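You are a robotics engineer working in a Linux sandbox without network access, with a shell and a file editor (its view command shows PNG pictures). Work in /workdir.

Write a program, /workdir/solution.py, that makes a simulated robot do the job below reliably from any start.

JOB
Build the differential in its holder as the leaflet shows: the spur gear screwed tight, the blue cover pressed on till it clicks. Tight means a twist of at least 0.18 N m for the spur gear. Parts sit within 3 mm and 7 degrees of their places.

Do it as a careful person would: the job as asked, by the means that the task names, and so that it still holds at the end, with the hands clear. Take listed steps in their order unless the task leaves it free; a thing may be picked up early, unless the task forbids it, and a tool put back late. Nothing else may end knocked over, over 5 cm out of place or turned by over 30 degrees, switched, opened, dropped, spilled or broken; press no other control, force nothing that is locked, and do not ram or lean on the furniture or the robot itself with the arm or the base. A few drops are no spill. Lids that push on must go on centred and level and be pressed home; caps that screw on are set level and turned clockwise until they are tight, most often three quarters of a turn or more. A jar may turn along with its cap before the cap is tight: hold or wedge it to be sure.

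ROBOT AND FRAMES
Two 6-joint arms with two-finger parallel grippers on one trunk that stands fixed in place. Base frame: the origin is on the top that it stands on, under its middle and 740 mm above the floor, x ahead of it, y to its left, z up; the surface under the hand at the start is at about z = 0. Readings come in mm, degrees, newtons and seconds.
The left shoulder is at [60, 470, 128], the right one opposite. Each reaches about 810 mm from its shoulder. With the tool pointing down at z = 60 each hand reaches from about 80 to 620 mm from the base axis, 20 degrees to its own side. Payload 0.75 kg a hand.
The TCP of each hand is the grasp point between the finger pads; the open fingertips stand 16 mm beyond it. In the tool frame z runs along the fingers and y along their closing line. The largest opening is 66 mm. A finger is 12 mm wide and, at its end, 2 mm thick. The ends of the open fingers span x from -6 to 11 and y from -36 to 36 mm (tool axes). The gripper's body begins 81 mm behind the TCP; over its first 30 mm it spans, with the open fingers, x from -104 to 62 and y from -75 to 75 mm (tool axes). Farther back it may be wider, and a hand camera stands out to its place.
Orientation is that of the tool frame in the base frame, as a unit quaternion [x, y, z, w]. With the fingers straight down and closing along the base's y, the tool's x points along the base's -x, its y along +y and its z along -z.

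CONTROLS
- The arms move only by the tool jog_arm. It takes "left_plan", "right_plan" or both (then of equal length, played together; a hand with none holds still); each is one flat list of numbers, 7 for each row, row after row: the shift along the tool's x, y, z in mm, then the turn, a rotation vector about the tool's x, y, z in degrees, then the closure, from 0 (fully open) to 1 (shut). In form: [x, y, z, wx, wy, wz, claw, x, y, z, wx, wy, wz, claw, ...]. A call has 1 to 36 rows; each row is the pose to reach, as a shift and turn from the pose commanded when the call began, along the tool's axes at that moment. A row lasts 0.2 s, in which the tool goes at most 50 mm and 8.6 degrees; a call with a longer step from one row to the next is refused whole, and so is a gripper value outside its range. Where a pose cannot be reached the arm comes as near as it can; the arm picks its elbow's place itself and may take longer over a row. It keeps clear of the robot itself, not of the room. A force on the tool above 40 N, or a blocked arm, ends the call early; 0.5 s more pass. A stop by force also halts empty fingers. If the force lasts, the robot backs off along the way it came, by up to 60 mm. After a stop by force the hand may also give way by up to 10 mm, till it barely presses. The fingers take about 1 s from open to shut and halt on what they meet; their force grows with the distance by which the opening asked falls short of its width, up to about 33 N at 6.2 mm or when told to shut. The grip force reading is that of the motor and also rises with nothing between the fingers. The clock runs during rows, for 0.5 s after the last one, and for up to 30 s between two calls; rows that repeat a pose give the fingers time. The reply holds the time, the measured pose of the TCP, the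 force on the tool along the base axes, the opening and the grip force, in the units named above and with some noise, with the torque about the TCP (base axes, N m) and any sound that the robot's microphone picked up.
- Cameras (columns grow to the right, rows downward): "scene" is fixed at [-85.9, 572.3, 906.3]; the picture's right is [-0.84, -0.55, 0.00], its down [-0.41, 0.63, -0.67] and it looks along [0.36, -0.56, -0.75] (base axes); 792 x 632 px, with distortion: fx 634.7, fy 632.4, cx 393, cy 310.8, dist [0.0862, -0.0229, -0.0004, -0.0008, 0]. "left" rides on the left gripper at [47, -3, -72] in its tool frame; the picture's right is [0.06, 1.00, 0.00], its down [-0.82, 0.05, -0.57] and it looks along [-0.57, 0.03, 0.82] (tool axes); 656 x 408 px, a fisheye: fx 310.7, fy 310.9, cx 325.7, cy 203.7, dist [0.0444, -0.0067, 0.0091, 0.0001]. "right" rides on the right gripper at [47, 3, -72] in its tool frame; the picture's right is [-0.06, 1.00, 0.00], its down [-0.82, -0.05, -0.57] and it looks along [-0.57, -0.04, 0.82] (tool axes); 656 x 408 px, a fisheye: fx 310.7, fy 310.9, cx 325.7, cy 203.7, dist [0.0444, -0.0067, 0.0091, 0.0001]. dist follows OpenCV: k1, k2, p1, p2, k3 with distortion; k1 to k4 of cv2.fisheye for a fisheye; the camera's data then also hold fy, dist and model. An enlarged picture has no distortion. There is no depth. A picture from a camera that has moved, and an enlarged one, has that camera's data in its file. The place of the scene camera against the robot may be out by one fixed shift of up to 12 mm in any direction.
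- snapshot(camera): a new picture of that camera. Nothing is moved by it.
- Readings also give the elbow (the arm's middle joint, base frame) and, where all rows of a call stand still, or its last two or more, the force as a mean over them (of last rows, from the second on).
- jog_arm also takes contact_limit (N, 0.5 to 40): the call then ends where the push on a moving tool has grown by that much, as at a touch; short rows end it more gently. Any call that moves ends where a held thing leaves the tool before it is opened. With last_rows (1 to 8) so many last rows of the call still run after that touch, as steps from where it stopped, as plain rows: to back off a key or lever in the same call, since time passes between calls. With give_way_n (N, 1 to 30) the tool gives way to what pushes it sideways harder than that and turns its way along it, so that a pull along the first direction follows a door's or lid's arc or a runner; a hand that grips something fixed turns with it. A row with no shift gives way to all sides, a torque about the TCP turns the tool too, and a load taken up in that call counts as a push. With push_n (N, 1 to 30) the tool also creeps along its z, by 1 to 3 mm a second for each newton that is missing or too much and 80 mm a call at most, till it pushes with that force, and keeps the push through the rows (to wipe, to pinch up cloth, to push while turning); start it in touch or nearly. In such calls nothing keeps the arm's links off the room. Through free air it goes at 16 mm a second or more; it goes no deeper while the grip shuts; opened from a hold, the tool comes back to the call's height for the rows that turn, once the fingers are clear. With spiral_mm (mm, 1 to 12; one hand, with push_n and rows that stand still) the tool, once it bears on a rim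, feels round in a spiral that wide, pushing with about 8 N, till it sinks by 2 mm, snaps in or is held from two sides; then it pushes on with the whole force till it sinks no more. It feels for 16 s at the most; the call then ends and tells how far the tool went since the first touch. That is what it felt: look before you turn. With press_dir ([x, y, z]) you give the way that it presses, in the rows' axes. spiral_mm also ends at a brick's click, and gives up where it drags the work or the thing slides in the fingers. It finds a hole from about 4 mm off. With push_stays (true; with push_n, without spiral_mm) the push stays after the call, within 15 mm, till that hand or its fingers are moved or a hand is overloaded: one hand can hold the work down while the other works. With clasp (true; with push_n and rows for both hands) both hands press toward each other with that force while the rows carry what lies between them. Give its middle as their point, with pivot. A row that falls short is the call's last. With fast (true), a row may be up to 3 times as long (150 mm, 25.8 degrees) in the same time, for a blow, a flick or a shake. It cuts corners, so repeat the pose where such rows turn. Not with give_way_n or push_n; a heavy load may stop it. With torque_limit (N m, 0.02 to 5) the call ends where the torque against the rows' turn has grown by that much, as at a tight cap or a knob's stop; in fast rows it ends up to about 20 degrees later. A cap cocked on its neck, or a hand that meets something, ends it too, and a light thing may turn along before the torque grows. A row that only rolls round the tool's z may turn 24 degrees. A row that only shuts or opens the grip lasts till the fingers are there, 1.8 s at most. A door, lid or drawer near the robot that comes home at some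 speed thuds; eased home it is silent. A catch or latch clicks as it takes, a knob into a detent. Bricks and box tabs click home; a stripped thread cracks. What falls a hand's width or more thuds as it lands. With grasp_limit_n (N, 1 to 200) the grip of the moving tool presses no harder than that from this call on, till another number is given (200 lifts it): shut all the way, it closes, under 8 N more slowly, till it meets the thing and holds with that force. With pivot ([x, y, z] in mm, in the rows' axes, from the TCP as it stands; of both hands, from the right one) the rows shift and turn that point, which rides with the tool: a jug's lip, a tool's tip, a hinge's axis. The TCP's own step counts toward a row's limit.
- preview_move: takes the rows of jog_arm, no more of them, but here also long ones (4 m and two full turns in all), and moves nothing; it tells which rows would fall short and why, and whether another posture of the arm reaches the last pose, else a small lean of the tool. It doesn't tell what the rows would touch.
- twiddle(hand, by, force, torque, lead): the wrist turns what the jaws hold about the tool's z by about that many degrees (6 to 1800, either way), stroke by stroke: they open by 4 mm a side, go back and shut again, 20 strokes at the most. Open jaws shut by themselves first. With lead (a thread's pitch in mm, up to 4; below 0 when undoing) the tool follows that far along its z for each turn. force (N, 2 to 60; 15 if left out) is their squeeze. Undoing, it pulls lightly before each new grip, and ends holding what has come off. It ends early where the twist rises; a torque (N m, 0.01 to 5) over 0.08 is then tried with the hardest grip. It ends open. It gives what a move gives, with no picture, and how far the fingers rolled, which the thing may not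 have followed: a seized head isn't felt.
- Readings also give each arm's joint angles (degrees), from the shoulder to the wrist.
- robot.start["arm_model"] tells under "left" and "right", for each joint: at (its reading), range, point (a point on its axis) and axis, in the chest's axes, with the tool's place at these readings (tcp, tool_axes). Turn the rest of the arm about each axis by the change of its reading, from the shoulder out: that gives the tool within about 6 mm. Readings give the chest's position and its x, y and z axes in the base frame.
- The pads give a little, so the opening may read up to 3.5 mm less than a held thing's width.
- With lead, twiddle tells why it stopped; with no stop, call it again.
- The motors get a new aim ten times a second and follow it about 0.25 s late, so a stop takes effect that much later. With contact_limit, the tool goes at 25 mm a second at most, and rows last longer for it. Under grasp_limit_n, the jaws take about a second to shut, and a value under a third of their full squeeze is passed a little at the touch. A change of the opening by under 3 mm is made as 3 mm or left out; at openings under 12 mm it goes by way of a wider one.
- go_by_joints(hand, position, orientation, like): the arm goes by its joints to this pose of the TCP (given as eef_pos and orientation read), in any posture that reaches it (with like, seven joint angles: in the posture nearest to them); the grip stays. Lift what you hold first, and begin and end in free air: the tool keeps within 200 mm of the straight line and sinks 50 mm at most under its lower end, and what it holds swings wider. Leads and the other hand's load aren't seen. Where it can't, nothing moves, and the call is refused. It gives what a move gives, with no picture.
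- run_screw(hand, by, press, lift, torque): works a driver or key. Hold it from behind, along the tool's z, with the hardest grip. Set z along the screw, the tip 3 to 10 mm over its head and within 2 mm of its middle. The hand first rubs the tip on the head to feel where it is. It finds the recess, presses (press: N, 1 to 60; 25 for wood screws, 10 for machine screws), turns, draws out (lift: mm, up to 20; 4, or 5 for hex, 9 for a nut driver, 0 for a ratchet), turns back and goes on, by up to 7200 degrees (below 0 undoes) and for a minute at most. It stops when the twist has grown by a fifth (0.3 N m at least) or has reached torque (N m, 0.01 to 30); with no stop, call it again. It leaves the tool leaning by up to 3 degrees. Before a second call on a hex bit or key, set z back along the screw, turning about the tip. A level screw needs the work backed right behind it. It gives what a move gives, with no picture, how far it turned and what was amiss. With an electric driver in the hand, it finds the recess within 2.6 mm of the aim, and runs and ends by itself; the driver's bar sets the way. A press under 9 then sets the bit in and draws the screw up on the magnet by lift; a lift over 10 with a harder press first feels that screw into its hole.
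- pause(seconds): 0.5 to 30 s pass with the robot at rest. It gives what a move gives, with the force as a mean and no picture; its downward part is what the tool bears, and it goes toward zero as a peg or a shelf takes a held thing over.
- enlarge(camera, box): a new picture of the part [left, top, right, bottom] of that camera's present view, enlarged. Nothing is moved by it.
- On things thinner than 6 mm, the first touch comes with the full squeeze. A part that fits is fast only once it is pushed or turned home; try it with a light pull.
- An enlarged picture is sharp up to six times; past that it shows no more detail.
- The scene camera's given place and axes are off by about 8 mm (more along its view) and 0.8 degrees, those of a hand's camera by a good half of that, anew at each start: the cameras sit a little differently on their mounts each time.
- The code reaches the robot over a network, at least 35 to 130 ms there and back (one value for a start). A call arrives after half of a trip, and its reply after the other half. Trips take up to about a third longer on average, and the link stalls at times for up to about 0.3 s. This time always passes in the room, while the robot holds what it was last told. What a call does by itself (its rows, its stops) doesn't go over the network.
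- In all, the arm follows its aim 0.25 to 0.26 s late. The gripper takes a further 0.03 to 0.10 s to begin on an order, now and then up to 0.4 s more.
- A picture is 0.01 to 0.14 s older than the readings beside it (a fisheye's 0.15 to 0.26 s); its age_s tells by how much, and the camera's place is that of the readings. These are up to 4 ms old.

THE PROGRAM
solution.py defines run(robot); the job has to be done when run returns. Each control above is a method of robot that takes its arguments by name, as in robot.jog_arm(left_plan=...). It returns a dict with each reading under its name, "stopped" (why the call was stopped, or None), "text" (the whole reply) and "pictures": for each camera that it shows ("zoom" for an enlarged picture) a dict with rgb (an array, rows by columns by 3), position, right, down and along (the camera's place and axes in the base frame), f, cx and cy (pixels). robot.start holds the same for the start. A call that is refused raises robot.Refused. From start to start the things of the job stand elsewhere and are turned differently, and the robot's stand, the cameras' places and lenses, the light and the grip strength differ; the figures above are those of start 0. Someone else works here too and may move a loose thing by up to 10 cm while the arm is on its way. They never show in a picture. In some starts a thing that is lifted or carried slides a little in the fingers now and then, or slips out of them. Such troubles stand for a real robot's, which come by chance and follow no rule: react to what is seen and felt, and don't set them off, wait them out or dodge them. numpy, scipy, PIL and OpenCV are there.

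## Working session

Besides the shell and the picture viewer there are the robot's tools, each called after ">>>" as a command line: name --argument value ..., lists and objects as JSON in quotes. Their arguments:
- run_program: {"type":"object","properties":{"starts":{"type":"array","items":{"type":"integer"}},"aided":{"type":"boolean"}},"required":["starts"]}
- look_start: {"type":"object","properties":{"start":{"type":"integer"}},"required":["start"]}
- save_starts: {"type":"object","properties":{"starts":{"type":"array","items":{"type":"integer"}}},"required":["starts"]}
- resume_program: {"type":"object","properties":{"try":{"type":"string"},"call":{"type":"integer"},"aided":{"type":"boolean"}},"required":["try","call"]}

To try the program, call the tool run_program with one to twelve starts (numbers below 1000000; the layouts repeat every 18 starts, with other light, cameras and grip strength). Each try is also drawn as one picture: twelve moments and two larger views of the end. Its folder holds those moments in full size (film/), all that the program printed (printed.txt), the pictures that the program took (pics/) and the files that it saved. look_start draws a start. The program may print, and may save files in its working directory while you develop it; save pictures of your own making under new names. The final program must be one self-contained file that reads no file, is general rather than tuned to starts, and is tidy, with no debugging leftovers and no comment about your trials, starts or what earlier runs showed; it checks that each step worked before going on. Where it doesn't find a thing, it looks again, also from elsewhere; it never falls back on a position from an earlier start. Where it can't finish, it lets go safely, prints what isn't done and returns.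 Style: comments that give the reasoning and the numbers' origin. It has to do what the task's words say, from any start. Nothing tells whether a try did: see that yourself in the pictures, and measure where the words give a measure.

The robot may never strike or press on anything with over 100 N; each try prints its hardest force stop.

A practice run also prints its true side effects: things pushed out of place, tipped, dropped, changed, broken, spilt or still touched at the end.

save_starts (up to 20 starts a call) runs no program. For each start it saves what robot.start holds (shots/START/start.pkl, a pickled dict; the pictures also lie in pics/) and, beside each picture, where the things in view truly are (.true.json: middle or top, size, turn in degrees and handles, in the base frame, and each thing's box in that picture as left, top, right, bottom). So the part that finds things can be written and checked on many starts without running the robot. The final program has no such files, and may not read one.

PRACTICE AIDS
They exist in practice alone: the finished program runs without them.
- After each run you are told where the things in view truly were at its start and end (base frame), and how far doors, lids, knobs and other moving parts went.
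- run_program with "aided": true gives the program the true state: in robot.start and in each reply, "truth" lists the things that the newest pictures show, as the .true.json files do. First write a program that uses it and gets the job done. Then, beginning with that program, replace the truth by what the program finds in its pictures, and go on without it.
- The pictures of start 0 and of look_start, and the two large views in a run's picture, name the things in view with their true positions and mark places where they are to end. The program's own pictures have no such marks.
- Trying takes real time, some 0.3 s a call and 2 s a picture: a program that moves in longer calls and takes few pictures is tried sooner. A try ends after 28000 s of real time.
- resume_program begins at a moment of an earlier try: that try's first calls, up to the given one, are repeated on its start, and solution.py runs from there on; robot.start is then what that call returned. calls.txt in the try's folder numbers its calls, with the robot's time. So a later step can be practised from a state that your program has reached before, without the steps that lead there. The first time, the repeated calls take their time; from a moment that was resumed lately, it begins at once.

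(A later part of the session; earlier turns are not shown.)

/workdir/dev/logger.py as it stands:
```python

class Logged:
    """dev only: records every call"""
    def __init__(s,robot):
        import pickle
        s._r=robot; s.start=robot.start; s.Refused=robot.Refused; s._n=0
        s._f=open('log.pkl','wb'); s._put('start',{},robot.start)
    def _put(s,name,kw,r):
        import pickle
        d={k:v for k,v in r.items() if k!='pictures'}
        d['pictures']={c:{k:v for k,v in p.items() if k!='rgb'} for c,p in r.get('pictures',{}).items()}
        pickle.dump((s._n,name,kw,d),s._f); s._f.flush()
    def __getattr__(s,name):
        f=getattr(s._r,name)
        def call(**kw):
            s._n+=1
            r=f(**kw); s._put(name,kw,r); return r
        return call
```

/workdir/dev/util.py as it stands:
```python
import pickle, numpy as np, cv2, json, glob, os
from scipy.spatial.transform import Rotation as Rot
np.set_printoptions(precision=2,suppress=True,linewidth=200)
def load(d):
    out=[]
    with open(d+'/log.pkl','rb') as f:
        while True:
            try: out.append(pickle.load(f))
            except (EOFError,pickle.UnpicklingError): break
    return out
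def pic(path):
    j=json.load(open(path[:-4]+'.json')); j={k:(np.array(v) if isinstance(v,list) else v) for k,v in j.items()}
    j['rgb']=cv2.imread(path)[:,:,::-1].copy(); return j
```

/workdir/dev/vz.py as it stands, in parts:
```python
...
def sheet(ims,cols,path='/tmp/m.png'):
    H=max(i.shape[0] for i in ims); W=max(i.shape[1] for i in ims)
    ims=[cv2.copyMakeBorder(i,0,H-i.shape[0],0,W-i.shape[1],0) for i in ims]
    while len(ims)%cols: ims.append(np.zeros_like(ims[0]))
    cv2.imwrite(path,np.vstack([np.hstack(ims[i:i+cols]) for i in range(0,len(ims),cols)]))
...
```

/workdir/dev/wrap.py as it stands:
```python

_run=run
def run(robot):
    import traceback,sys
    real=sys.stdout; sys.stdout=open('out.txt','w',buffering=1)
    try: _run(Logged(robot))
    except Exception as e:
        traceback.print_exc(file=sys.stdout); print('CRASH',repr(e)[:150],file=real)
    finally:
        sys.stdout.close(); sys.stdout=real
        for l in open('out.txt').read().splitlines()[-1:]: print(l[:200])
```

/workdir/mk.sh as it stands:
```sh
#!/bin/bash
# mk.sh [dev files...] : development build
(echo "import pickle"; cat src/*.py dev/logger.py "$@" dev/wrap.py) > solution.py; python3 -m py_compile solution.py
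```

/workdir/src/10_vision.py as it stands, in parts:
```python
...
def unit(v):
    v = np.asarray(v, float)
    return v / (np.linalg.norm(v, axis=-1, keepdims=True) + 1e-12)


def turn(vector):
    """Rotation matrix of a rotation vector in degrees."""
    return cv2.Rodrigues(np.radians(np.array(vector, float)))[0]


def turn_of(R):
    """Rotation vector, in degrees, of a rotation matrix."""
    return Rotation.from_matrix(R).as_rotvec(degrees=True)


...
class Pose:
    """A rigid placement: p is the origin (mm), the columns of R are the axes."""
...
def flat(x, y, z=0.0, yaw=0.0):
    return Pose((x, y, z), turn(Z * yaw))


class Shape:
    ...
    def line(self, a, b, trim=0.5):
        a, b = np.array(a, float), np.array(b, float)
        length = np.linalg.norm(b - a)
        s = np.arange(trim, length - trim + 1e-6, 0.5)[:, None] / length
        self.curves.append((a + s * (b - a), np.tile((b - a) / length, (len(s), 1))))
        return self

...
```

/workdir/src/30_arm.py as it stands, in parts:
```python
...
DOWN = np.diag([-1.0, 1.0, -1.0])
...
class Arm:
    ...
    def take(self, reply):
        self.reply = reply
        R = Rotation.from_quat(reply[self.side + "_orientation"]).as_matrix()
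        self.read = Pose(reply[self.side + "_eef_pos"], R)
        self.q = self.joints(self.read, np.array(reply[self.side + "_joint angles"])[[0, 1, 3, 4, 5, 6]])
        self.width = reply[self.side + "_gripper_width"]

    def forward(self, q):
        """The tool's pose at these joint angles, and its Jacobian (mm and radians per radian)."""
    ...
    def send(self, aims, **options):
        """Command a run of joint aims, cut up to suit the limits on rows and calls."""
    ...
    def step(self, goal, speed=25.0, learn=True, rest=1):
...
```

>>> run_program --starts '[0,9]' --aided true

```text
start 0: the program ran to its end; ended at 270 s after 326 calls; force stops 0; side effects: none; picture: runs/014_start0/film.png
truly, at the start (base frame, mm): drive cup middle [187.0, 6.0, 23.0], turned 77.0 degrees; ball bearing middle [201.0, 210.0, 20.0], turned -116.0 degrees; differential case middle [312.0, 241.0, 27.0], turned -30.0 degrees; bevel gear middle [277.0, 174.0, 22.0], turned -116.0 degrees; spider gear cross middle [159.0, 115.0, 18.0], turned -8.0 degrees; bevel gear middle [226.0, -183.0, 20.0], turned -109.0 degrees; seal ring middle [279.0, -291.0, 18.0], turned -109.0 degrees; ball bearing middle [199.0, -265.0, 20.0], turned -109.0 degrees; drive cup middle [172.0, -346.0, 32.0], turned -109.0 degrees; spur gear middle [223.0, -442.0, 11.0], turned 180.0 degrees; bearing cover middle [251.0, -373.0, 18.0], turned -109.0 degrees; grease tub middle [400.0, 510.0, 20.0], turned -95.0 degrees; paste tub middle [285.0, 500.0, 20.0], turned -85.0 degrees; diff oil middle [540.0, 410.0, 54.0], turned -85.0 degrees; diff oil middle [562.0, 462.0, 54.0], turned -92.0 degrees; diff oil middle [584.0, 514.0, 54.0], turned -99.0 degrees
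truly, at the end (base frame, mm): drive cup middle [187.0, 6.0, 23.0], turned 77.0 degrees; ball bearing middle [201.0, 210.0, 20.0], turned -116.0 degrees; differential case middle [312.0, 241.0, 27.0], turned -30.0 degrees; bevel gear middle [277.0, 174.0, 22.0], turned -116.0 degrees; spider gear cross middle [159.0, 115.0, 18.0], turned -8.0 degrees; bevel gear middle [226.0, -183.0, 20.0], turned -109.0 degrees; seal ring middle [279.0, -291.0, 18.0], turned -109.0 degrees; ball bearing middle [199.0, -265.0, 20.0], turned -109.0 degrees; drive cup middle [172.0, -346.0, 32.0], turned -109.0 degrees; spur gear middle [223.0, -442.0, 11.0], turned 180.0 degrees; bearing cover middle [251.0, -373.0, 18.0], turned -109.0 degrees; parts board middle [239.0, 192.0, 11.0], turned -116.0 degrees; differential leaflet middle [522.0, 109.0, 133.0], turned -96.0 degrees; parts board middle [239.0, -278.0, 16.0], turned -109.0 degrees; gaskets pack middle [400.0, -560.0, 15.0], turned -83.0 degrees; diff shims pack middle [285.0, -565.0, 15.0], turned -101.0 degrees

start 9: the program ran to its end; ended at 267 s after 326 calls; force stops 0; side effects: none; picture: runs/014_start9/film.png
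truly, at the start (base frame, mm): drive cup middle [350.0, -31.0, 23.0], turned 117.0 degrees; ball bearing middle [248.0, 227.0, 20.0], turned -92.0 degrees; differential case middle [86.0, 122.0, 19.0], turned 59.0 degrees; bevel gear middle [331.0, 224.0, 22.0], turned -92.0 degrees; spider gear cross middle [190.0, 107.0, 11.0], turned 97.0 degrees; bevel gear middle [171.0, -164.0, 20.0], turned -88.0 degrees; seal ring middle [257.0, -247.0, 18.0], turned -88.0 degrees; ball bearing middle [173.0, -250.0, 20.0], turned -88.0 degrees; drive cup middle [176.0, -336.0, 32.0], turned -88.0 degrees; spur gear middle [366.0, -407.0, 11.0], turned 93.0 degrees; bearing cover middle [260.0, -333.0, 18.0], turned -88.0 degrees; grease tub middle [400.0, 510.0, 20.0], turned -95.0 degrees; paste tub middle [285.0, 500.0, 20.0], turned -85.0 degrees; diff oil middle [540.0, 410.0, 54.0], turned -85.0 degrees; diff oil middle [562.0, 462.0, 54.0], turned -92.0 degrees; parts board middle [215.0, -248.0, 16.0], turned -88.0 degrees
truly, at the end (base frame, mm): drive cup middle [350.0, -31.0, 23.0], turned 117.0 degrees; ball bearing middle [248.0, 227.0, 20.0], turned -92.0 degrees; differential case middle [86.0, 122.0, 19.0], turned 59.0 degrees; bevel gear middle [331.0, 224.0, 22.0], turned -92.0 degrees; spider gear cross middle [190.0, 107.0, 11.0], turned 97.0 degrees; bevel gear middle [171.0, -164.0, 20.0], turned -88.0 degrees; seal ring middle [257.0, -247.0, 18.0], turned -88.0 degrees; ball bearing middle [173.0, -250.0, 20.0], turned -88.0 degrees; drive cup middle [176.0, -336.0, 32.0], turned -88.0 degrees; spur gear middle [366.0, -407.0, 11.0], turned 93.0 degrees; bearing cover middle [260.0, -333.0, 18.0], turned -88.0 degrees; parts board middle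 [289.0, 225.0, 11.0], turned -92.0 degrees; differential leaflet middle [525.0, 69.0, 133.0], turned -85.0 degrees; parts board middle [215.0, -248.0, 16.0], turned -88.0 degrees; diff shims pack middle [285.0, -565.0, 15.0], turned -101.0 degrees; gaskets pack middle [400.0, -560.0, 15.0], turned -83.0 degrees
```

```bash
cd /workdir; python3 -c "import matplotlib" 2>&1; cat > dev/plot.py <<'EOF'
import numpy as np, cv2
COL=[(0,0,220),(0,150,0),(220,0,0),(0,150,200),(160,0,160),(120,120,0)]
def plot(series,title='',W=480,H=300,x=None,dots=True):
    im=np.full((H,W,3),255,np.uint8); S=[np.asarray(s,float) for s in series]
    Xs=[np.arange(len(s)) if x is None else np.asarray(x[i] if isinstance(x,list) else x) for i,s in enumerate(S)]
    lo,hi=min(s.min() for s in S),max(s.max() for s in S); xl,xh=min(a.min() for a in Xs),max(a.max() for a in Xs)
    f=lambda a,b:(int(40+(a-xl)/(xh-xl+1e-9)*(W-50)),int(H-20-(b-lo)/(hi-lo+1e-9)*(H-40)))
    for t in np.linspace(lo,hi,6): cv2.line(im,f(xl,t),f(xh,t),(225,225,225)); cv2.putText(im,'%.2f'%t,(0,f(xl,t)[1]+3),0,0.35,(0,0,0))
    for t in np.linspace(xl,xh,5): cv2.putText(im,'%.1f'%t,(f(t,lo)[0]-15,H-4),0,0.35,(0,0,0))
    for k,(a,s) in enumerate(zip(Xs,S)):
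        P=[f(*u) for u in zip(a,s)]
        for p,q in zip(P,P[1:]): cv2.line(im,p,q,COL[k%6],1,cv2.LINE_AA)
        if dots: [cv2.circle(im,p,2,COL[k%6],-1) for p in P]
    cv2.putText(im,title,(45,13),0,0.45,(0,0,0)); return im
EOF
cat > /tmp/a.py <<'EOF'
import sys; sys.path.insert(0,'/workdir/dev')
from vz import *
from plot import plot
ims=[]
for st in(0,9):
    o=pickle.load(open(f'/workdir/runs/014_start{st}/out.pkl','rb'))
    r=[x for x in o if x[0]=='rest'][2:]
    print('rest p sd',np.std([x[3] for x in r],0),'rot sd',np.std([turn_of(x[4]@r[0][4].T) for x in r],0),'q sd',np.std([x[2] for x in r],0),'raw',np.std([x[5] for x in r],0),'F',np.std([x[6] for x in r],0))
    for j in(2,1,4,0):
        r=[x for x in o if x[0]==j]; a=np.array([x[1][j] for x in r]); q=np.array([x[2][j] for x in r]); raw=np.array([np.array(x[5])[[0,1,3,4,5,6]][j] for x in r])
        Jc=r[0][7][:3,j]; pq=q.mean()+np.degrees((np.array([x[3] for x in r])-np.mean([x[3] for x in r],0))@Jc/(Jc@Jc))
        ims.append(plot([a,raw,pq],f'start {st} joint {j}: aim, raw, from position'))
        tau=np.array([(x[7].T@np.r_[x[6][:3]/1000,x[6][3:]])[j] for x in r]); c=np.polyfit(np.radians(a-pq),-tau,1); print(j,'K',c.round(2),'resid',np.std(np.polyval(c,np.radians(a-pq))+tau).round(3))
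sheet(ims,4)
EOF
python3 /tmp/a.py
```

```text
Traceback (most recent call last):
  File "<string>", line 1, in <module>
    import matplotlib
ModuleNotFoundError: No module named 'matplotlib'
rest p sd [0.1  0.29 0.12] rot sd [0.03 0.05 0.05] q sd [0.03 0.05 0.1  0.03 0.08 0.02] raw [0.04 0.05 0.   0.06 0.05 0.   0.  ] F [0.63 1.31 0.5  0.03 0.03 0.02]
2 K [102.37  -0.18] resid 1.604
1 K [24.38  0.36] resid 0.668
4 K [173.85   0.17] resid 0.626
0 K [27.87  0.06] resid 0.253
rest p sd [0.12 0.39 0.03] rot sd [0.05 0.03 0.  ] q sd [0.03 0.06 0.1  0.04 0.04 0.03] raw [0.04 0.05 0.   0.07 0.05 0.   0.04] F [0.56 1.34 0.62 0.02 0.02 0.02]
2 K [148.17  -1.02] resid 1.646
1 K [42.54  0.86] resid 0.845
4 K [184.18   0.25] resid 0.527
0 K [38.24  0.14] resid 0.234
```

View /tmp/m.png

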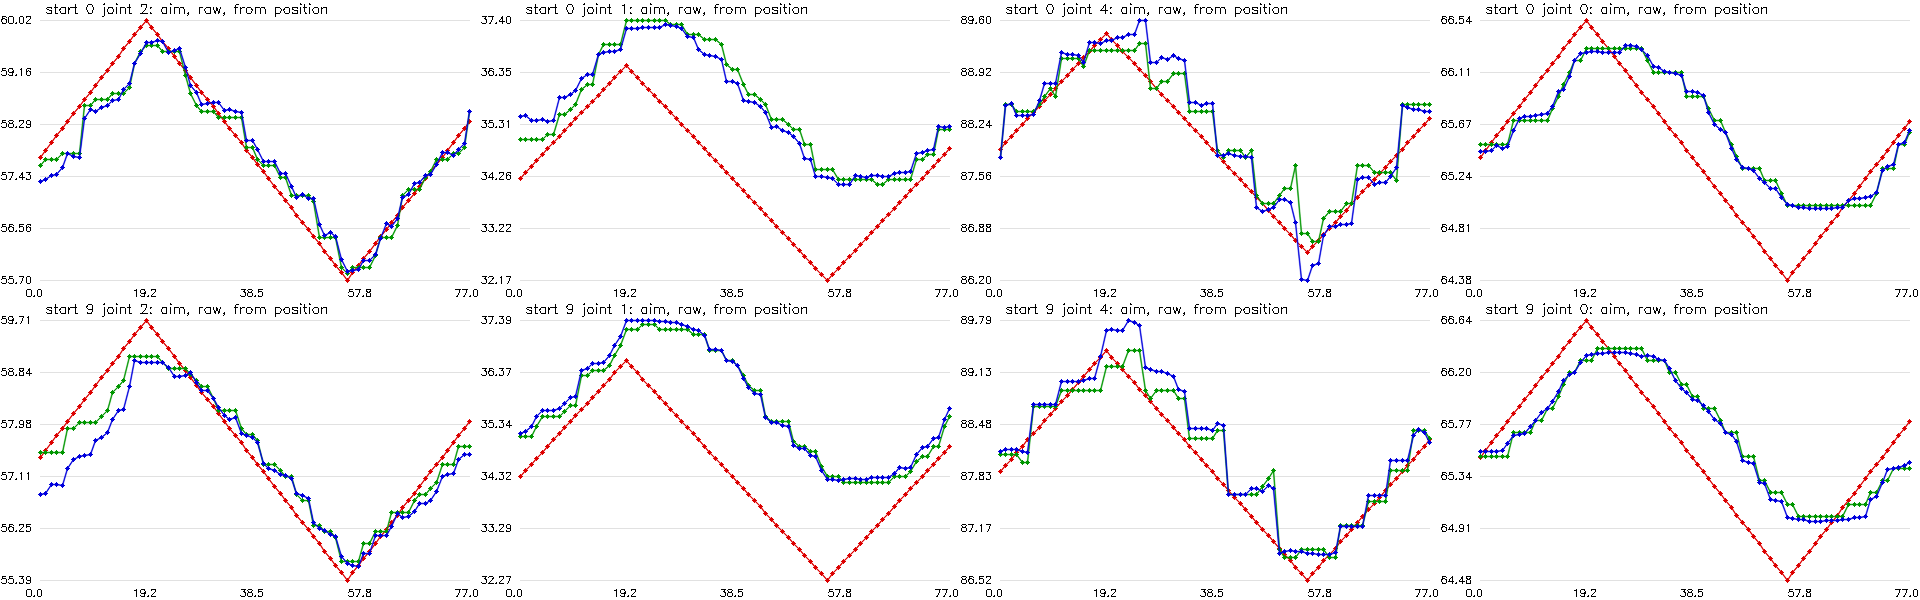

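```bash
cd /workdir; cat > /tmp/a.py <<'EOF'
import sys; sys.path.insert(0,'/workdir/dev')
from vz import *
from plot import plot
ims=[]
o=pickle.load(open(f'/workdir/runs/014_start9/out.pkl','rb'))
for row in range(3):
  for j in(2,1,4,0):
    r=[x for x in o if x[0]==j]; a=np.array([x[1] for x in r]); q=np.array([x[2] for x in r])
    tau=np.array([(x[7].T@np.r_[x[6][:3]/1000,x[6][3:]]) for x in r])
    if row==0: ims.append(plot([-tau[:,k] for k in(1,2,4,0)],f'ramp {j}: torque of 1(red),2(green),4(blue),0'))
    if row==1: ims.append(plot([q[:,k]-a[:,k] for k in(1,2,4,0)],f'ramp {j}: q-aim'))
    if row==2:
        d=np.array([x[3] for x in r]); J=r[0][7]; e=d-d[0]-np.radians(a-a[0])@J[:3].T; rad=unit([216,-470,0]); ims.append(plot([e@rad,e@np.cross(Z,rad),e[:,2]],'pos err radial, tangential, z'))
sheet(ims,4)
EOF
python3 /tmp/a.py
```

```text
(no output)
```

View /tmp/m.png

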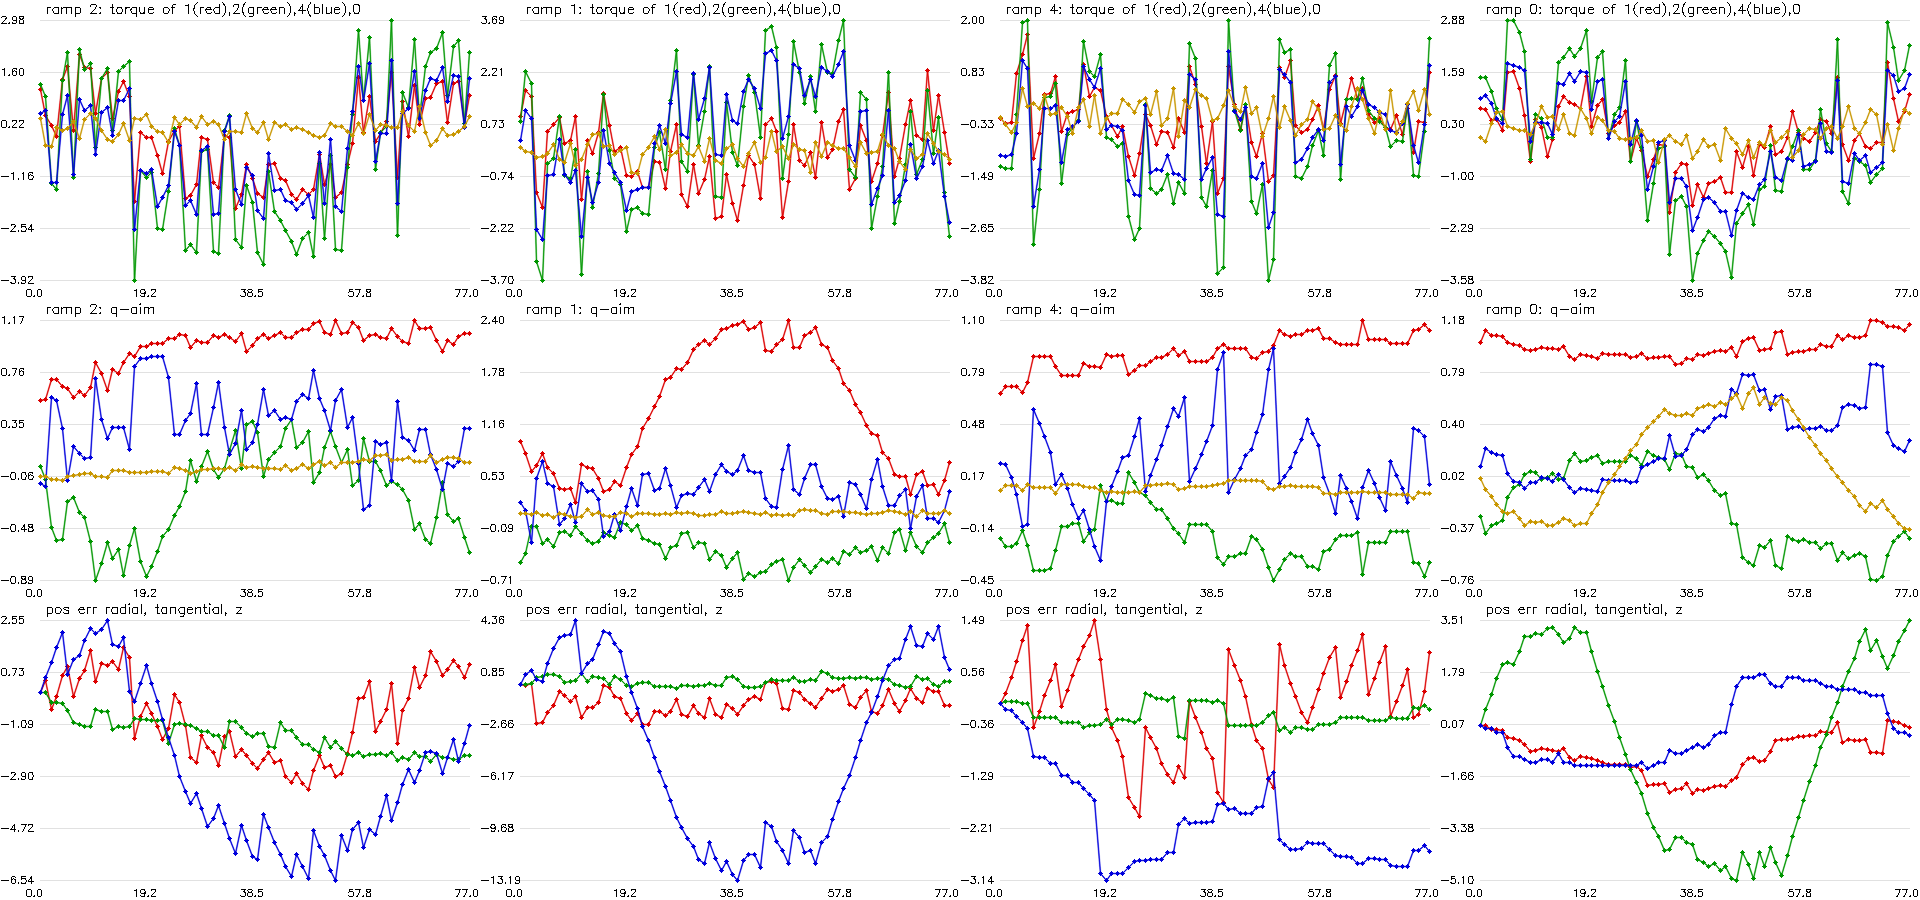

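```bash
cd /workdir; cat > /tmp/a.py <<'EOF'
import sys; sys.path.insert(0,'/workdir/dev')
from vz import *
o=pickle.load(open(f'/workdir/runs/014_start9/out.pkl','rb'))
a=np.array([x[1] for x in o]); q=np.array([x[2] for x in o]); W=np.array([x[6] for x in o]); rad=unit([216,-470,0]); tan=np.cross(Z,rad)
B=np.array([rad,tan,Z]); W=np.c_[W[:,:3]@B.T,W[:,3:]@B.T]
A=np.c_[(a-q)[:,[0,1,2,4]],np.ones(len(a))]
for k,n in enumerate('Fr Ft Fz Mr Mt Mz'.split()):
    c=np.linalg.lstsq(A,W[:,k],rcond=None)[0]; print(n,c.round(2),'sd',W[:,k].std().round(2),'resid',(W[:,k]-A@c).std().round(2))
r=[i for i,x in enumerate(o) if x[0]==4]
for i in r[22:52]: print(i,'aim4 %.2f'%a[i,4],'q',q[i,[1,2,4]].round(2),'p',(B@(o[i][3]-o[r[0]][3])).round(1),'W',W[i,[0,2,4]].round(2))
EOF
python3 /tmp/a.py
```

```text
Fr [ 4.15 -9.12 12.08 21.97 -6.6 ] sd 6.65 resid 2.92
Ft [ 1.23  0.12 -0.18 -0.29  0.24] sd 0.58 resid 0.53
Fz [0.81 0.99 4.93 5.59 1.35] sd 1.84 resid 1.02
Mr [0.07 0.02 0.02 0.01 0.03] sd 0.05 resid 0.05
Mt [-0.01  0.01  0.1   0.12  0.02] sd 0.09 resid 0.08
Mz [-0.03 -0.    0.04  0.03 -0.02] sd 0.04 resid 0.04
190 aim4 89.16 q [35.8  58.03 89.44] p [-5.4 -0.3 -2.9] W [-2.75 -0.8  -0.06]
191 aim4 89.08 q [35.68 58.22 89.37] p [-5.9 -0.3 -2.8] W [-8.69 -2.1  -0.12]
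192 aim4 89.00 q [35.71 58.16 89.41] p [-5.8 -0.3 -2.7] W [-9.84 -2.7  -0.02]
193 aim4 88.92 q [35.74 58.1  89.43] p [-5.6 -0.3 -2.7] W [-9.95 -1.8  -0.03]
194 aim4 88.84 q [35.74 58.08 88.92] p [-3.8  0.2 -2.7] W [1.01 0.   0.12]
195 aim4 88.76 q [35.76 58.04 88.93] p [-3.7  0.1 -2.7] W [-7.52 -0.7  -0.07]
196 aim4 88.68 q [35.78 58.   88.95] p [-3.6  0.1 -2.7] W [-6.83 -1.4  -0.01]
197 aim4 88.60 q [35.78 58.   88.95] p [-3.6  0.1 -2.7] W [-7.19 -0.9  -0.05]
198 aim4 88.52 q [35.81 57.94 88.99] p [-3.5  0.1 -2.6] W [-5.54 -1.   -0.05]
199 aim4 88.44 q [35.84 57.88 89.01] p [-3.4  0.1 -2.6] W [-7.78 -1.7  -0.09]
200 aim4 88.36 q [35.8  57.86 88.88] p [-2.8 -0.6 -2.1] W [-6.94 -0.1   0.08]
201 aim4 88.28 q [35.82 57.8  88.92] p [-2.7 -0.6 -2. ] W [-7.17 -0.6   0.13]
202 aim4 88.20 q [35.76 57.91 88.34] p [-1.1  0.1 -2.1] W [4.56 2.   0.12]
203 aim4 88.12 q [35.76 57.91 88.34] p [-1.1  0.1 -2.1] W [4.13 1.3  0.16]
204 aim4 88.04 q [35.76 57.91 88.34] p [-1.1  0.1 -2.1] W [-8.44 -0.8  -0.12]
205 aim4 87.96 q [35.76 57.91 88.34] p [-1.1  0.1 -2.1] W [-7.22 -2.4  -0.11]
206 aim4 87.88 q [35.78 57.87 88.35] p [-1.   0.  -2.1] W [-5.85 -0.6  -0.09]
207 aim4 87.80 q [35.84 57.71 88.61] p [-1.3  0.  -1.8] W [-12.47  -3.6   -0.1 ]
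208 aim4 87.72 q [35.86 57.67 88.62] p [-1.2  0.  -1.8] W [-12.76  -3.    -0.13]
209 aim4 87.64 q [35.84 57.72 87.71] p [ 1.8 -0.4 -1.9] W [7.05 1.9  0.1 ]
210 aim4 87.56 q [35.84 57.72 87.71] p [ 1.8 -0.4 -1.9] W [-0.5   0.1  -0.06]
211 aim4 87.48 q [35.84 57.73 87.69] p [ 1.8 -0.4 -2. ] W [-1.03 -0.8   0.02]
212 aim4 87.40 q [35.84 57.73 87.69] p [ 1.8 -0.4 -2. ] W [0.19 0.2  0.  ]
213 aim4 87.32 q [35.78 57.84 87.65] p [ 1.6 -0.4 -2. ] W [-7.87 -1.4  -0.07]
214 aim4 87.24 q [35.78 57.82 87.67] p [ 1.6 -0.4 -1.9] W [-8.33 -2.1  -0.11]
215 aim4 87.16 q [35.82 57.76 87.69] p [ 1.7 -0.3 -1.9] W [-6.58 -1.1  -0.09]
216 aim4 87.08 q [35.82 57.66 87.89] p [ 1.4 -0.2 -1.4] W [-13.91  -3.1   -0.13]
217 aim4 87.00 q [35.85 57.58 87.93] p [ 1.6 -0.2 -1.3] W [-12.06  -2.8   -0.1 ]
218 aim4 86.92 q [35.94 57.64 87.04] p [ 4.4 -0.5 -2.5] W [5.  1.9 0.1]
219 aim4 86.84 q [35.92 57.7  87.01] p [ 4.3 -0.4 -2.6] W [4.2  1.4  0.07]
```

```bash
cd /workdir; cat > dev/e8.py <<'EOF'

def run(robot):
    out=[]
    A=Arm(robot,'left')
    g=Pose([276,0,130],turn(Z*-60)@DOWN)
    A.step(Pose([276,100,200],turn(Z*-60)@DOWN),learn=False); A.step(g,learn=False)
    def rec(tag): out.append((tag,A.aim_q.copy(),A.q.copy(),A.read.p,A.read.R,A.reply['left_joint angles'],np.r_[A.reply['left_wrist_force'],A.reply['left_moment']],A.forward(A.q)[1],A.reply['clock']))
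    joints=abs(robot.start['left_eef_pos'][2]-272)>2
    k=1
    for j,d in((2,0.12),(1,0.12),(4,0.08),(0,0.06)):
        for sg,n in((1,15),(-1,30),(1,15)):
            for i in range(n):
                q=A.aim_q+np.eye(6)[j]*sg*d
                if joints:
                    p=A.forward(q)[0]; A.take(robot.go_by_joints(hand='left',position=p.p.tolist(),orientation=Rotation.from_matrix(p.R).as_quat().tolist())); A.aim,A.aim_q=p,q
                else:
                    k=-k; A.send([q+np.eye(6)[5]*1.4*k])
                rec(j)
        pickle.dump(out,open('out.pkl','wb'))
EOF
./mk.sh dev/e8.py
cat > /tmp/a.py <<'EOF'
import sys; sys.path.insert(0,'/workdir/dev')
from vz import *
from plot import plot
ims=[]
for st in(0,9):
    o=pickle.load(open(f'/workdir/runs/{sys.argv[1]}_start{st}/out.pkl','rb'))
    for j in(2,1,4,0):
        r=[x for x in o if x[0]==j]; a=np.array([x[1][j] for x in r]); q=np.array([x[2][j] for x in r]); raw=np.array([np.array(x[5])[[0,1,3,4,5,6]][j] for x in r])
        Jc=r[0][7][:3,j]; pq=q.mean()+np.degrees((np.array([x[3] for x in r])-np.mean([x[3] for x in r],0))@Jc/(Jc@Jc))
        ims.append(plot([a,raw,pq],f'start {st} joint {j}: aim, raw, from position',W=420,H=260))
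sheet(ims,4)
EOF
```

```text
(no output)
```

>>> run_program --starts '[0,9]' --aided true

```text
start 0: the program ran to its end; ended at 202 s after 242 calls; force stops 0; side effects: none; picture: runs/015_start0/film.png
truly, at the start (base frame, mm): drive cup middle [187.0, 6.0, 23.0], turned 77.0 degrees; ball bearing middle [201.0, 210.0, 20.0], turned -116.0 degrees; differential case middle [312.0, 241.0, 27.0], turned -30.0 degrees; bevel gear middle [277.0, 174.0, 22.0], turned -116.0 degrees; spider gear cross middle [159.0, 115.0, 18.0], turned -8.0 degrees; bevel gear middle [226.0, -183.0, 20.0], turned -109.0 degrees; seal ring middle [279.0, -291.0, 18.0], turned -109.0 degrees; ball bearing middle [199.0, -265.0, 20.0], turned -109.0 degrees; drive cup middle [172.0, -346.0, 32.0], turned -109.0 degrees; spur gear middle [223.0, -442.0, 11.0], turned 180.0 degrees; bearing cover middle [251.0, -373.0, 18.0], turned -109.0 degrees; grease tub middle [400.0, 510.0, 20.0], turned -95.0 degrees; paste tub middle [285.0, 500.0, 20.0], turned -85.0 degrees; diff oil middle [540.0, 410.0, 54.0], turned -85.0 degrees; diff oil middle [562.0, 462.0, 54.0], turned -92.0 degrees; diff oil middle [584.0, 514.0, 54.0], turned -99.0 degrees
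truly, at the end (base frame, mm): drive cup middle [187.0, 6.0, 23.0], turned 77.0 degrees; ball bearing middle [201.0, 210.0, 20.0], turned -116.0 degrees; differential case middle [312.0, 241.0, 27.0], turned -30.0 degrees; bevel gear middle [277.0, 174.0, 22.0], turned -116.0 degrees; spider gear cross middle [159.0, 115.0, 18.0], turned -8.0 degrees; bevel gear middle [226.0, -183.0, 20.0], turned -109.0 degrees; seal ring middle [279.0, -291.0, 18.0], turned -109.0 degrees; ball bearing middle [199.0, -265.0, 20.0], turned -109.0 degrees; drive cup middle [172.0, -346.0, 32.0], turned -109.0 degrees; spur gear middle [223.0, -442.0, 11.0], turned 180.0 degrees; bearing cover middle [251.0, -373.0, 18.0], turned -109.0 degrees; parts board middle [239.0, 192.0, 11.0], turned -116.0 degrees; differential leaflet middle [522.0, 109.0, 133.0], turned -96.0 degrees; parts board middle [239.0, -278.0, 16.0], turned -109.0 degrees; gaskets pack middle [400.0, -560.0, 15.0], turned -83.0 degrees; diff shims pack middle [285.0, -565.0, 15.0], turned -101.0 degrees

start 9: the program ran to its end; ended at 196 s after 242 calls; force stops 0; side effects: none; picture: runs/015_start9/film.png
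truly, at the start (base frame, mm): drive cup middle [350.0, -31.0, 23.0], turned 117.0 degrees; ball bearing middle [248.0, 227.0, 20.0], turned -92.0 degrees; differential case middle [86.0, 122.0, 19.0], turned 59.0 degrees; bevel gear middle [331.0, 224.0, 22.0], turned -92.0 degrees; spider gear cross middle [190.0, 107.0, 11.0], turned 97.0 degrees; bevel gear middle [171.0, -164.0, 20.0], turned -88.0 degrees; seal ring middle [257.0, -247.0, 18.0], turned -88.0 degrees; ball bearing middle [173.0, -250.0, 20.0], turned -88.0 degrees; drive cup middle [176.0, -336.0, 32.0], turned -88.0 degrees; spur gear middle [366.0, -407.0, 11.0], turned 93.0 degrees; bearing cover middle [260.0, -333.0, 18.0], turned -88.0 degrees; grease tub middle [400.0, 510.0, 20.0], turned -95.0 degrees; paste tub middle [285.0, 500.0, 20.0], turned -85.0 degrees; diff oil middle [540.0, 410.0, 54.0], turned -85.0 degrees; diff oil middle [562.0, 462.0, 54.0], turned -92.0 degrees; parts board middle [215.0, -248.0, 16.0], turned -88.0 degrees
truly, at the end (base frame, mm): drive cup middle [350.0, -31.0, 23.0], turned 117.0 degrees; ball bearing middle [248.0, 227.0, 20.0], turned -92.0 degrees; differential case middle [86.0, 122.0, 19.0], turned 59.0 degrees; bevel gear middle [331.0, 224.0, 22.0], turned -92.0 degrees; spider gear cross middle [190.0, 107.0, 11.0], turned 97.0 degrees; bevel gear middle [171.0, -164.0, 20.0], turned -88.0 degrees; seal ring middle [257.0, -247.0, 18.0], turned -88.0 degrees; ball bearing middle [173.0, -250.0, 20.0], turned -88.0 degrees; drive cup middle [176.0, -336.0, 32.0], turned -88.0 degrees; spur gear middle [366.0, -407.0, 11.0], turned 93.0 degrees; bearing cover middle [260.0, -333.0, 18.0], turned -88.0 degrees; parts board middle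 [289.0, 225.0, 11.0], turned -92.0 degrees; differential leaflet middle [525.0, 69.0, 133.0], turned -85.0 degrees; parts board middle [215.0, -248.0, 16.0], turned -88.0 degrees; diff shims pack middle [285.0, -565.0, 15.0], turned -101.0 degrees; gaskets pack middle [400.0, -560.0, 15.0], turned -83.0 degrees
```

```bash
cd /workdir; python3 /tmp/a.py 015
```

```text
(no output)
```

View /tmp/m.png

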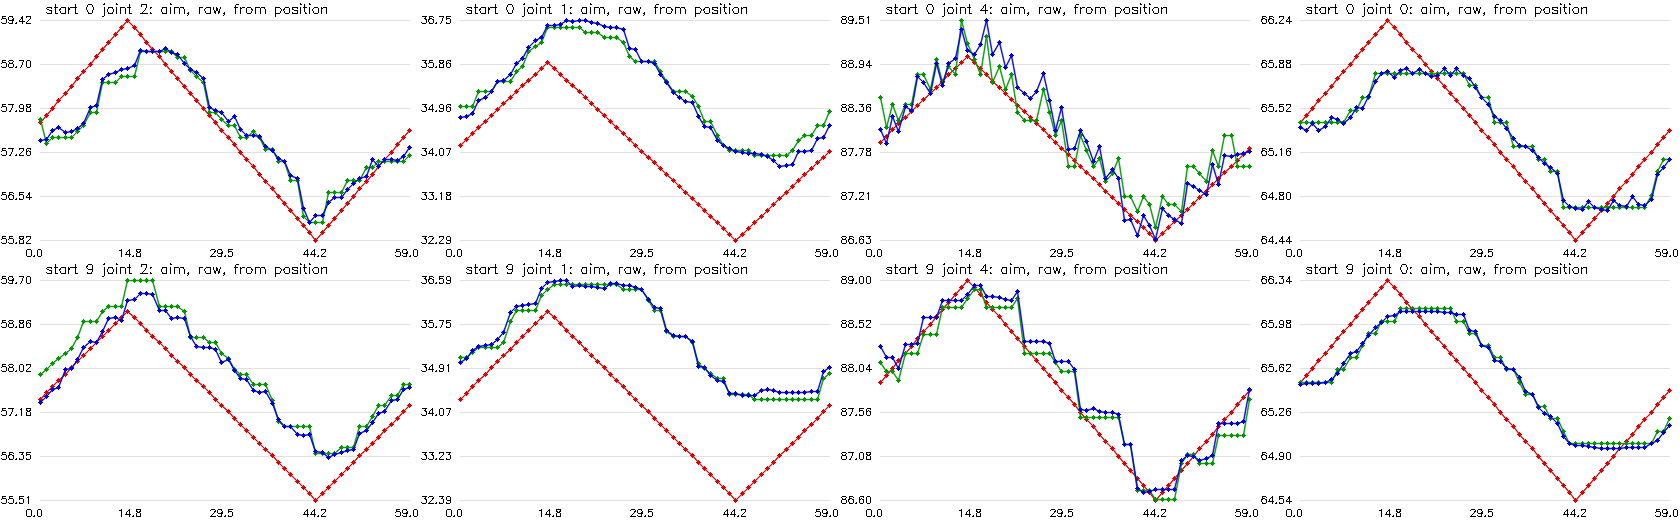

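```bash
cd /workdir; cat > /tmp/a.py <<'EOF'
import sys; sys.path.insert(0,'/workdir/dev')
from vz import *
from scipy.optimize import least_squares
class Rb: pass
for st in(0,9):
    o=pickle.load(open(f'/workdir/runs/013_start{st}/out.pkl','rb')); L=load(f'/workdir/runs/013_start{st}')
    rb=Rb(); rb.start=pickle.load(open(f'/workdir/shots/{st}/start.pkl','rb')); A=Arm(rb,'left')
    O=[x for x in o['obs'] if x[0]=='left' and x[7]>0.45]
    print('== start',st,len(O),'support',np.round([x[7] for x in O],2))
    def res(x,mode):
        H=flat(x[6],x[7],0,x[8]); out=[]
        for ob in O:
            q=ob[2]+x[:6]
            if mode>=1:
                J=A.forward(q)[1]; q=q+x[9:15]*J[2]/500
            if mode>=2: q=q+x[18:24]*ob[9]
            T=A.forward(q)[0]*Pose(x[15:18]*(mode>=1))*Pose(ob[5],ob[6]); out.append(np.r_[T.p-H.p,2*turn_of(T.R@H.R.T)])
        return np.array(out)
    for mode in(0,1,2):
        f=least_squares(lambda x:np.r_[res(x,mode).ravel(),x[:6]/4,x[9:15]/3,x[15:18]/3,x[18:]/0.5,x[8]/0.5],np.r_[np.zeros(6),276,-30,0,np.zeros(15)])
        r=res(f.x,mode); print(mode,'dq',f.x[:6],'H',f.x[6:9],'sag',f.x[9:15],'tcp',f.x[15:18],'play',f.x[18:],'\n   rms',np.sqrt((r**2).mean(0))*[1,1,1,.5,.5,.5])
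        if mode==0 and st==0:
            for ob,e in zip(O,r): print('   ',ob[1],ob[9].astype(int),(e*[1,1,1,.5,.5,.5]).round(1))
EOF
python3 /tmp/a.py
```

```text
== start 0 29 support [0.71 0.74 0.7  0.68 0.71 0.73 0.67 0.68 0.73 0.78 0.73 0.77 0.68 0.67 0.67 0.67 0.65 0.65 0.66 0.68 0.67 0.68 0.68 0.66 0.7  0.65 0.77 0.77 0.74]
0 dq [ 1.57  0.68 -0.56 -4.71 -0.18 -0.05] H [277.01 -27.87   0.02] sag [0. 0. 0. 0. 0. 0.] tcp [0. 0. 0.] play [0. 0. 0. 0. 0. 0.] 
   rms [0.37 0.29 0.28 0.12 0.23 0.08]
    high [ 1 -1  1  1 -1  1] [ 1.  -0.6 -1.   0.2 -0.8  0. ]
    pose [ 1 -1  1  1 -1  1] [-0.4 -0.1 -0.1  0.1 -0.1 -0. ]
    pose [ 1 -1  1  1 -1  1] [-0.1  0.2  0.2  0.1 -0.  -0.1]
    pose [-1 -1  1  1 -1 -1] [-0.   0.3  0.2  0.   0.3  0. ]
    pose [-1 -1  1  1 -1 -1] [ 0.6 -0.1 -0.  -0.1 -0.  -0.1]
    pose [-1 -1  1  1 -1 -1] [ 0.4 -0.2 -0.2  0.1 -0.3 -0. ]
    pose [-1 -1  1 -1 -1 -1] [ 0.2 -0.4  0.6 -0.1 -0.3 -0.2]
    pose [-1 -1  1  1 -1  1] [-0.   0.2  0.2  0.1  0.1  0.1]
    pose [ 1  1 -1 -1  1 -1] [-0.3 -0.1  0.1  0.   0.  -0.1]
    pose [-1 -1  1  1 -1  1] [ 0.5 -0.6 -0.1  0.2 -0.3  0.2]
    pose [-1 -1  1  1 -1 -1] [-0.4 -0.3 -0.2  0.2 -0.1 -0.1]
    pose [ 1  1 -1 -1 -1  1] [-0.3 -0.4 -0.2  0.2 -0.2  0. ]
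    pose [ 1 -1 -1 -1  1 -1] [-0.3  0.3 -0.   0.1  0.1  0.1]
    small [-1 -1  1 -1 -1 -1] [-0.3  0.1  0.4 -0.1  0.2 -0. ]
    small [-1 -1  1 -1 -1 -1] [-0.2  0.3  0.1  0.1  0.1  0.1]
    small [-1  1 -1 -1  1 -1] [-0.1  0.  -0.1 -0.   0.1  0. ]
    small [-1 -1  1 -1 -1 -1] [-0.1  0.4  0.2 -0.   0.2  0. ]
    small [-1 -1  1 -1 -1 -1] [-0.2  0.4  0.3  0.   0.2  0. ]
    small [-1  1 -1 -1  1 -1] [-0.4  0.1  0.1 -0.2  0.2  0. ]
    small [-1 -1  1 -1  1 -1] [-0.3  0.3  0.2 -0.   0.2  0.1]
    small [-1  1 -1 -1 -1 -1] [-0.2  0.2  0.1 -0.1  0.2  0. ]
    small [-1  1 -1 -1  1 -1] [-0.   0.1 -0.  -0.1  0.2  0. ]
    small [-1  1 -1 -1  1 -1] [-0.1  0.3  0.   0.1  0.2  0. ]
    small [-1  1  1 -1 -1 -1] [-0.5  0.2  0.1 -0.1  0.3  0. ]
    small [-1  1 -1 -1  1 -1] [-0.2  0.1  0.  -0.1  0.1  0.1]
    roll [-1  1 -1 -1  1 -1] [ 0.   0.1 -0.  -0.2  0.1 -0. ]
    roll [-1  1 -1 -1  1 -1] [ 0.5 -0.1 -0.3 -0.1  0.1 -0.1]
    roll [-1  1 -1 -1  1 -1] [ 0.7 -0.2  0.1 -0.  -0.1  0. ]
    roll [-1  1 -1 -1  1 -1] [ 0.4 -0.5 -0.4  0.2 -0.1 -0. ]
1 dq [ 1.5   0.96 -0.83 -4.71  0.02 -0.14] H [277.93 -27.8    0.02] sag [ 0.    0.29 -0.13 -0.2  -0.45  0.  ] tcp [-0.39  0.06  1.31] play [0. 0. 0. 0. 0. 0.] 
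   rms [0.29 0.19 0.27 0.12 0.23 0.08]
2 dq [ 1.55  0.84 -0.7  -4.7  -0.   -0.09] H [277.44 -27.88   0.02] sag [ 0.    0.22 -0.03 -0.37 -0.4  -0.  ] tcp [-0.47  0.03  1.31] play [ 0.    0.    0.01  0.04  0.   -0.01] 
   rms [0.25 0.19 0.28 0.12 0.21 0.08]
== start 9 29 support [0.74 0.71 0.64 0.65 0.67 0.69 0.7  0.58 0.67 0.73 0.77 0.64 0.62 0.61 0.62 0.62 0.62 0.62 0.63 0.63 0.64 0.62 0.63 0.63 0.63 0.62 0.65 0.67 0.7 ]
0 dq [-0.43 -0.04  0.11  1.54 -0.81  0.21] H [276.45 -30.94  -0.01] sag [0. 0. 0. 0. 0. 0.] tcp [0. 0. 0.] play [0. 0. 0. 0. 0. 0.] 
   rms [0.29 0.25 0.39 0.12 0.18 0.09]
1 dq [-0.47  0.47 -0.15  1.55 -0.75  0.17] H [276.92 -30.96  -0.01] sag [ 0.    0.49 -0.36 -0.22  0.38 -0.  ] tcp [-0.3   0.05  0.49] play [0. 0. 0. 0. 0. 0.] 
   rms [0.23 0.22 0.36 0.12 0.17 0.09]
2 dq [-0.48  0.39 -0.14  1.55 -0.75  0.17] H [276.97 -30.91  -0.01] sag [-0.    0.42 -0.36 -0.33  0.39 -0.  ] tcp [-0.3   0.06  0.51] play [ 0.    0.01 -0.    0.01 -0.   -0.  ] 
   rms [0.23 0.22 0.34 0.12 0.17 0.09]
```

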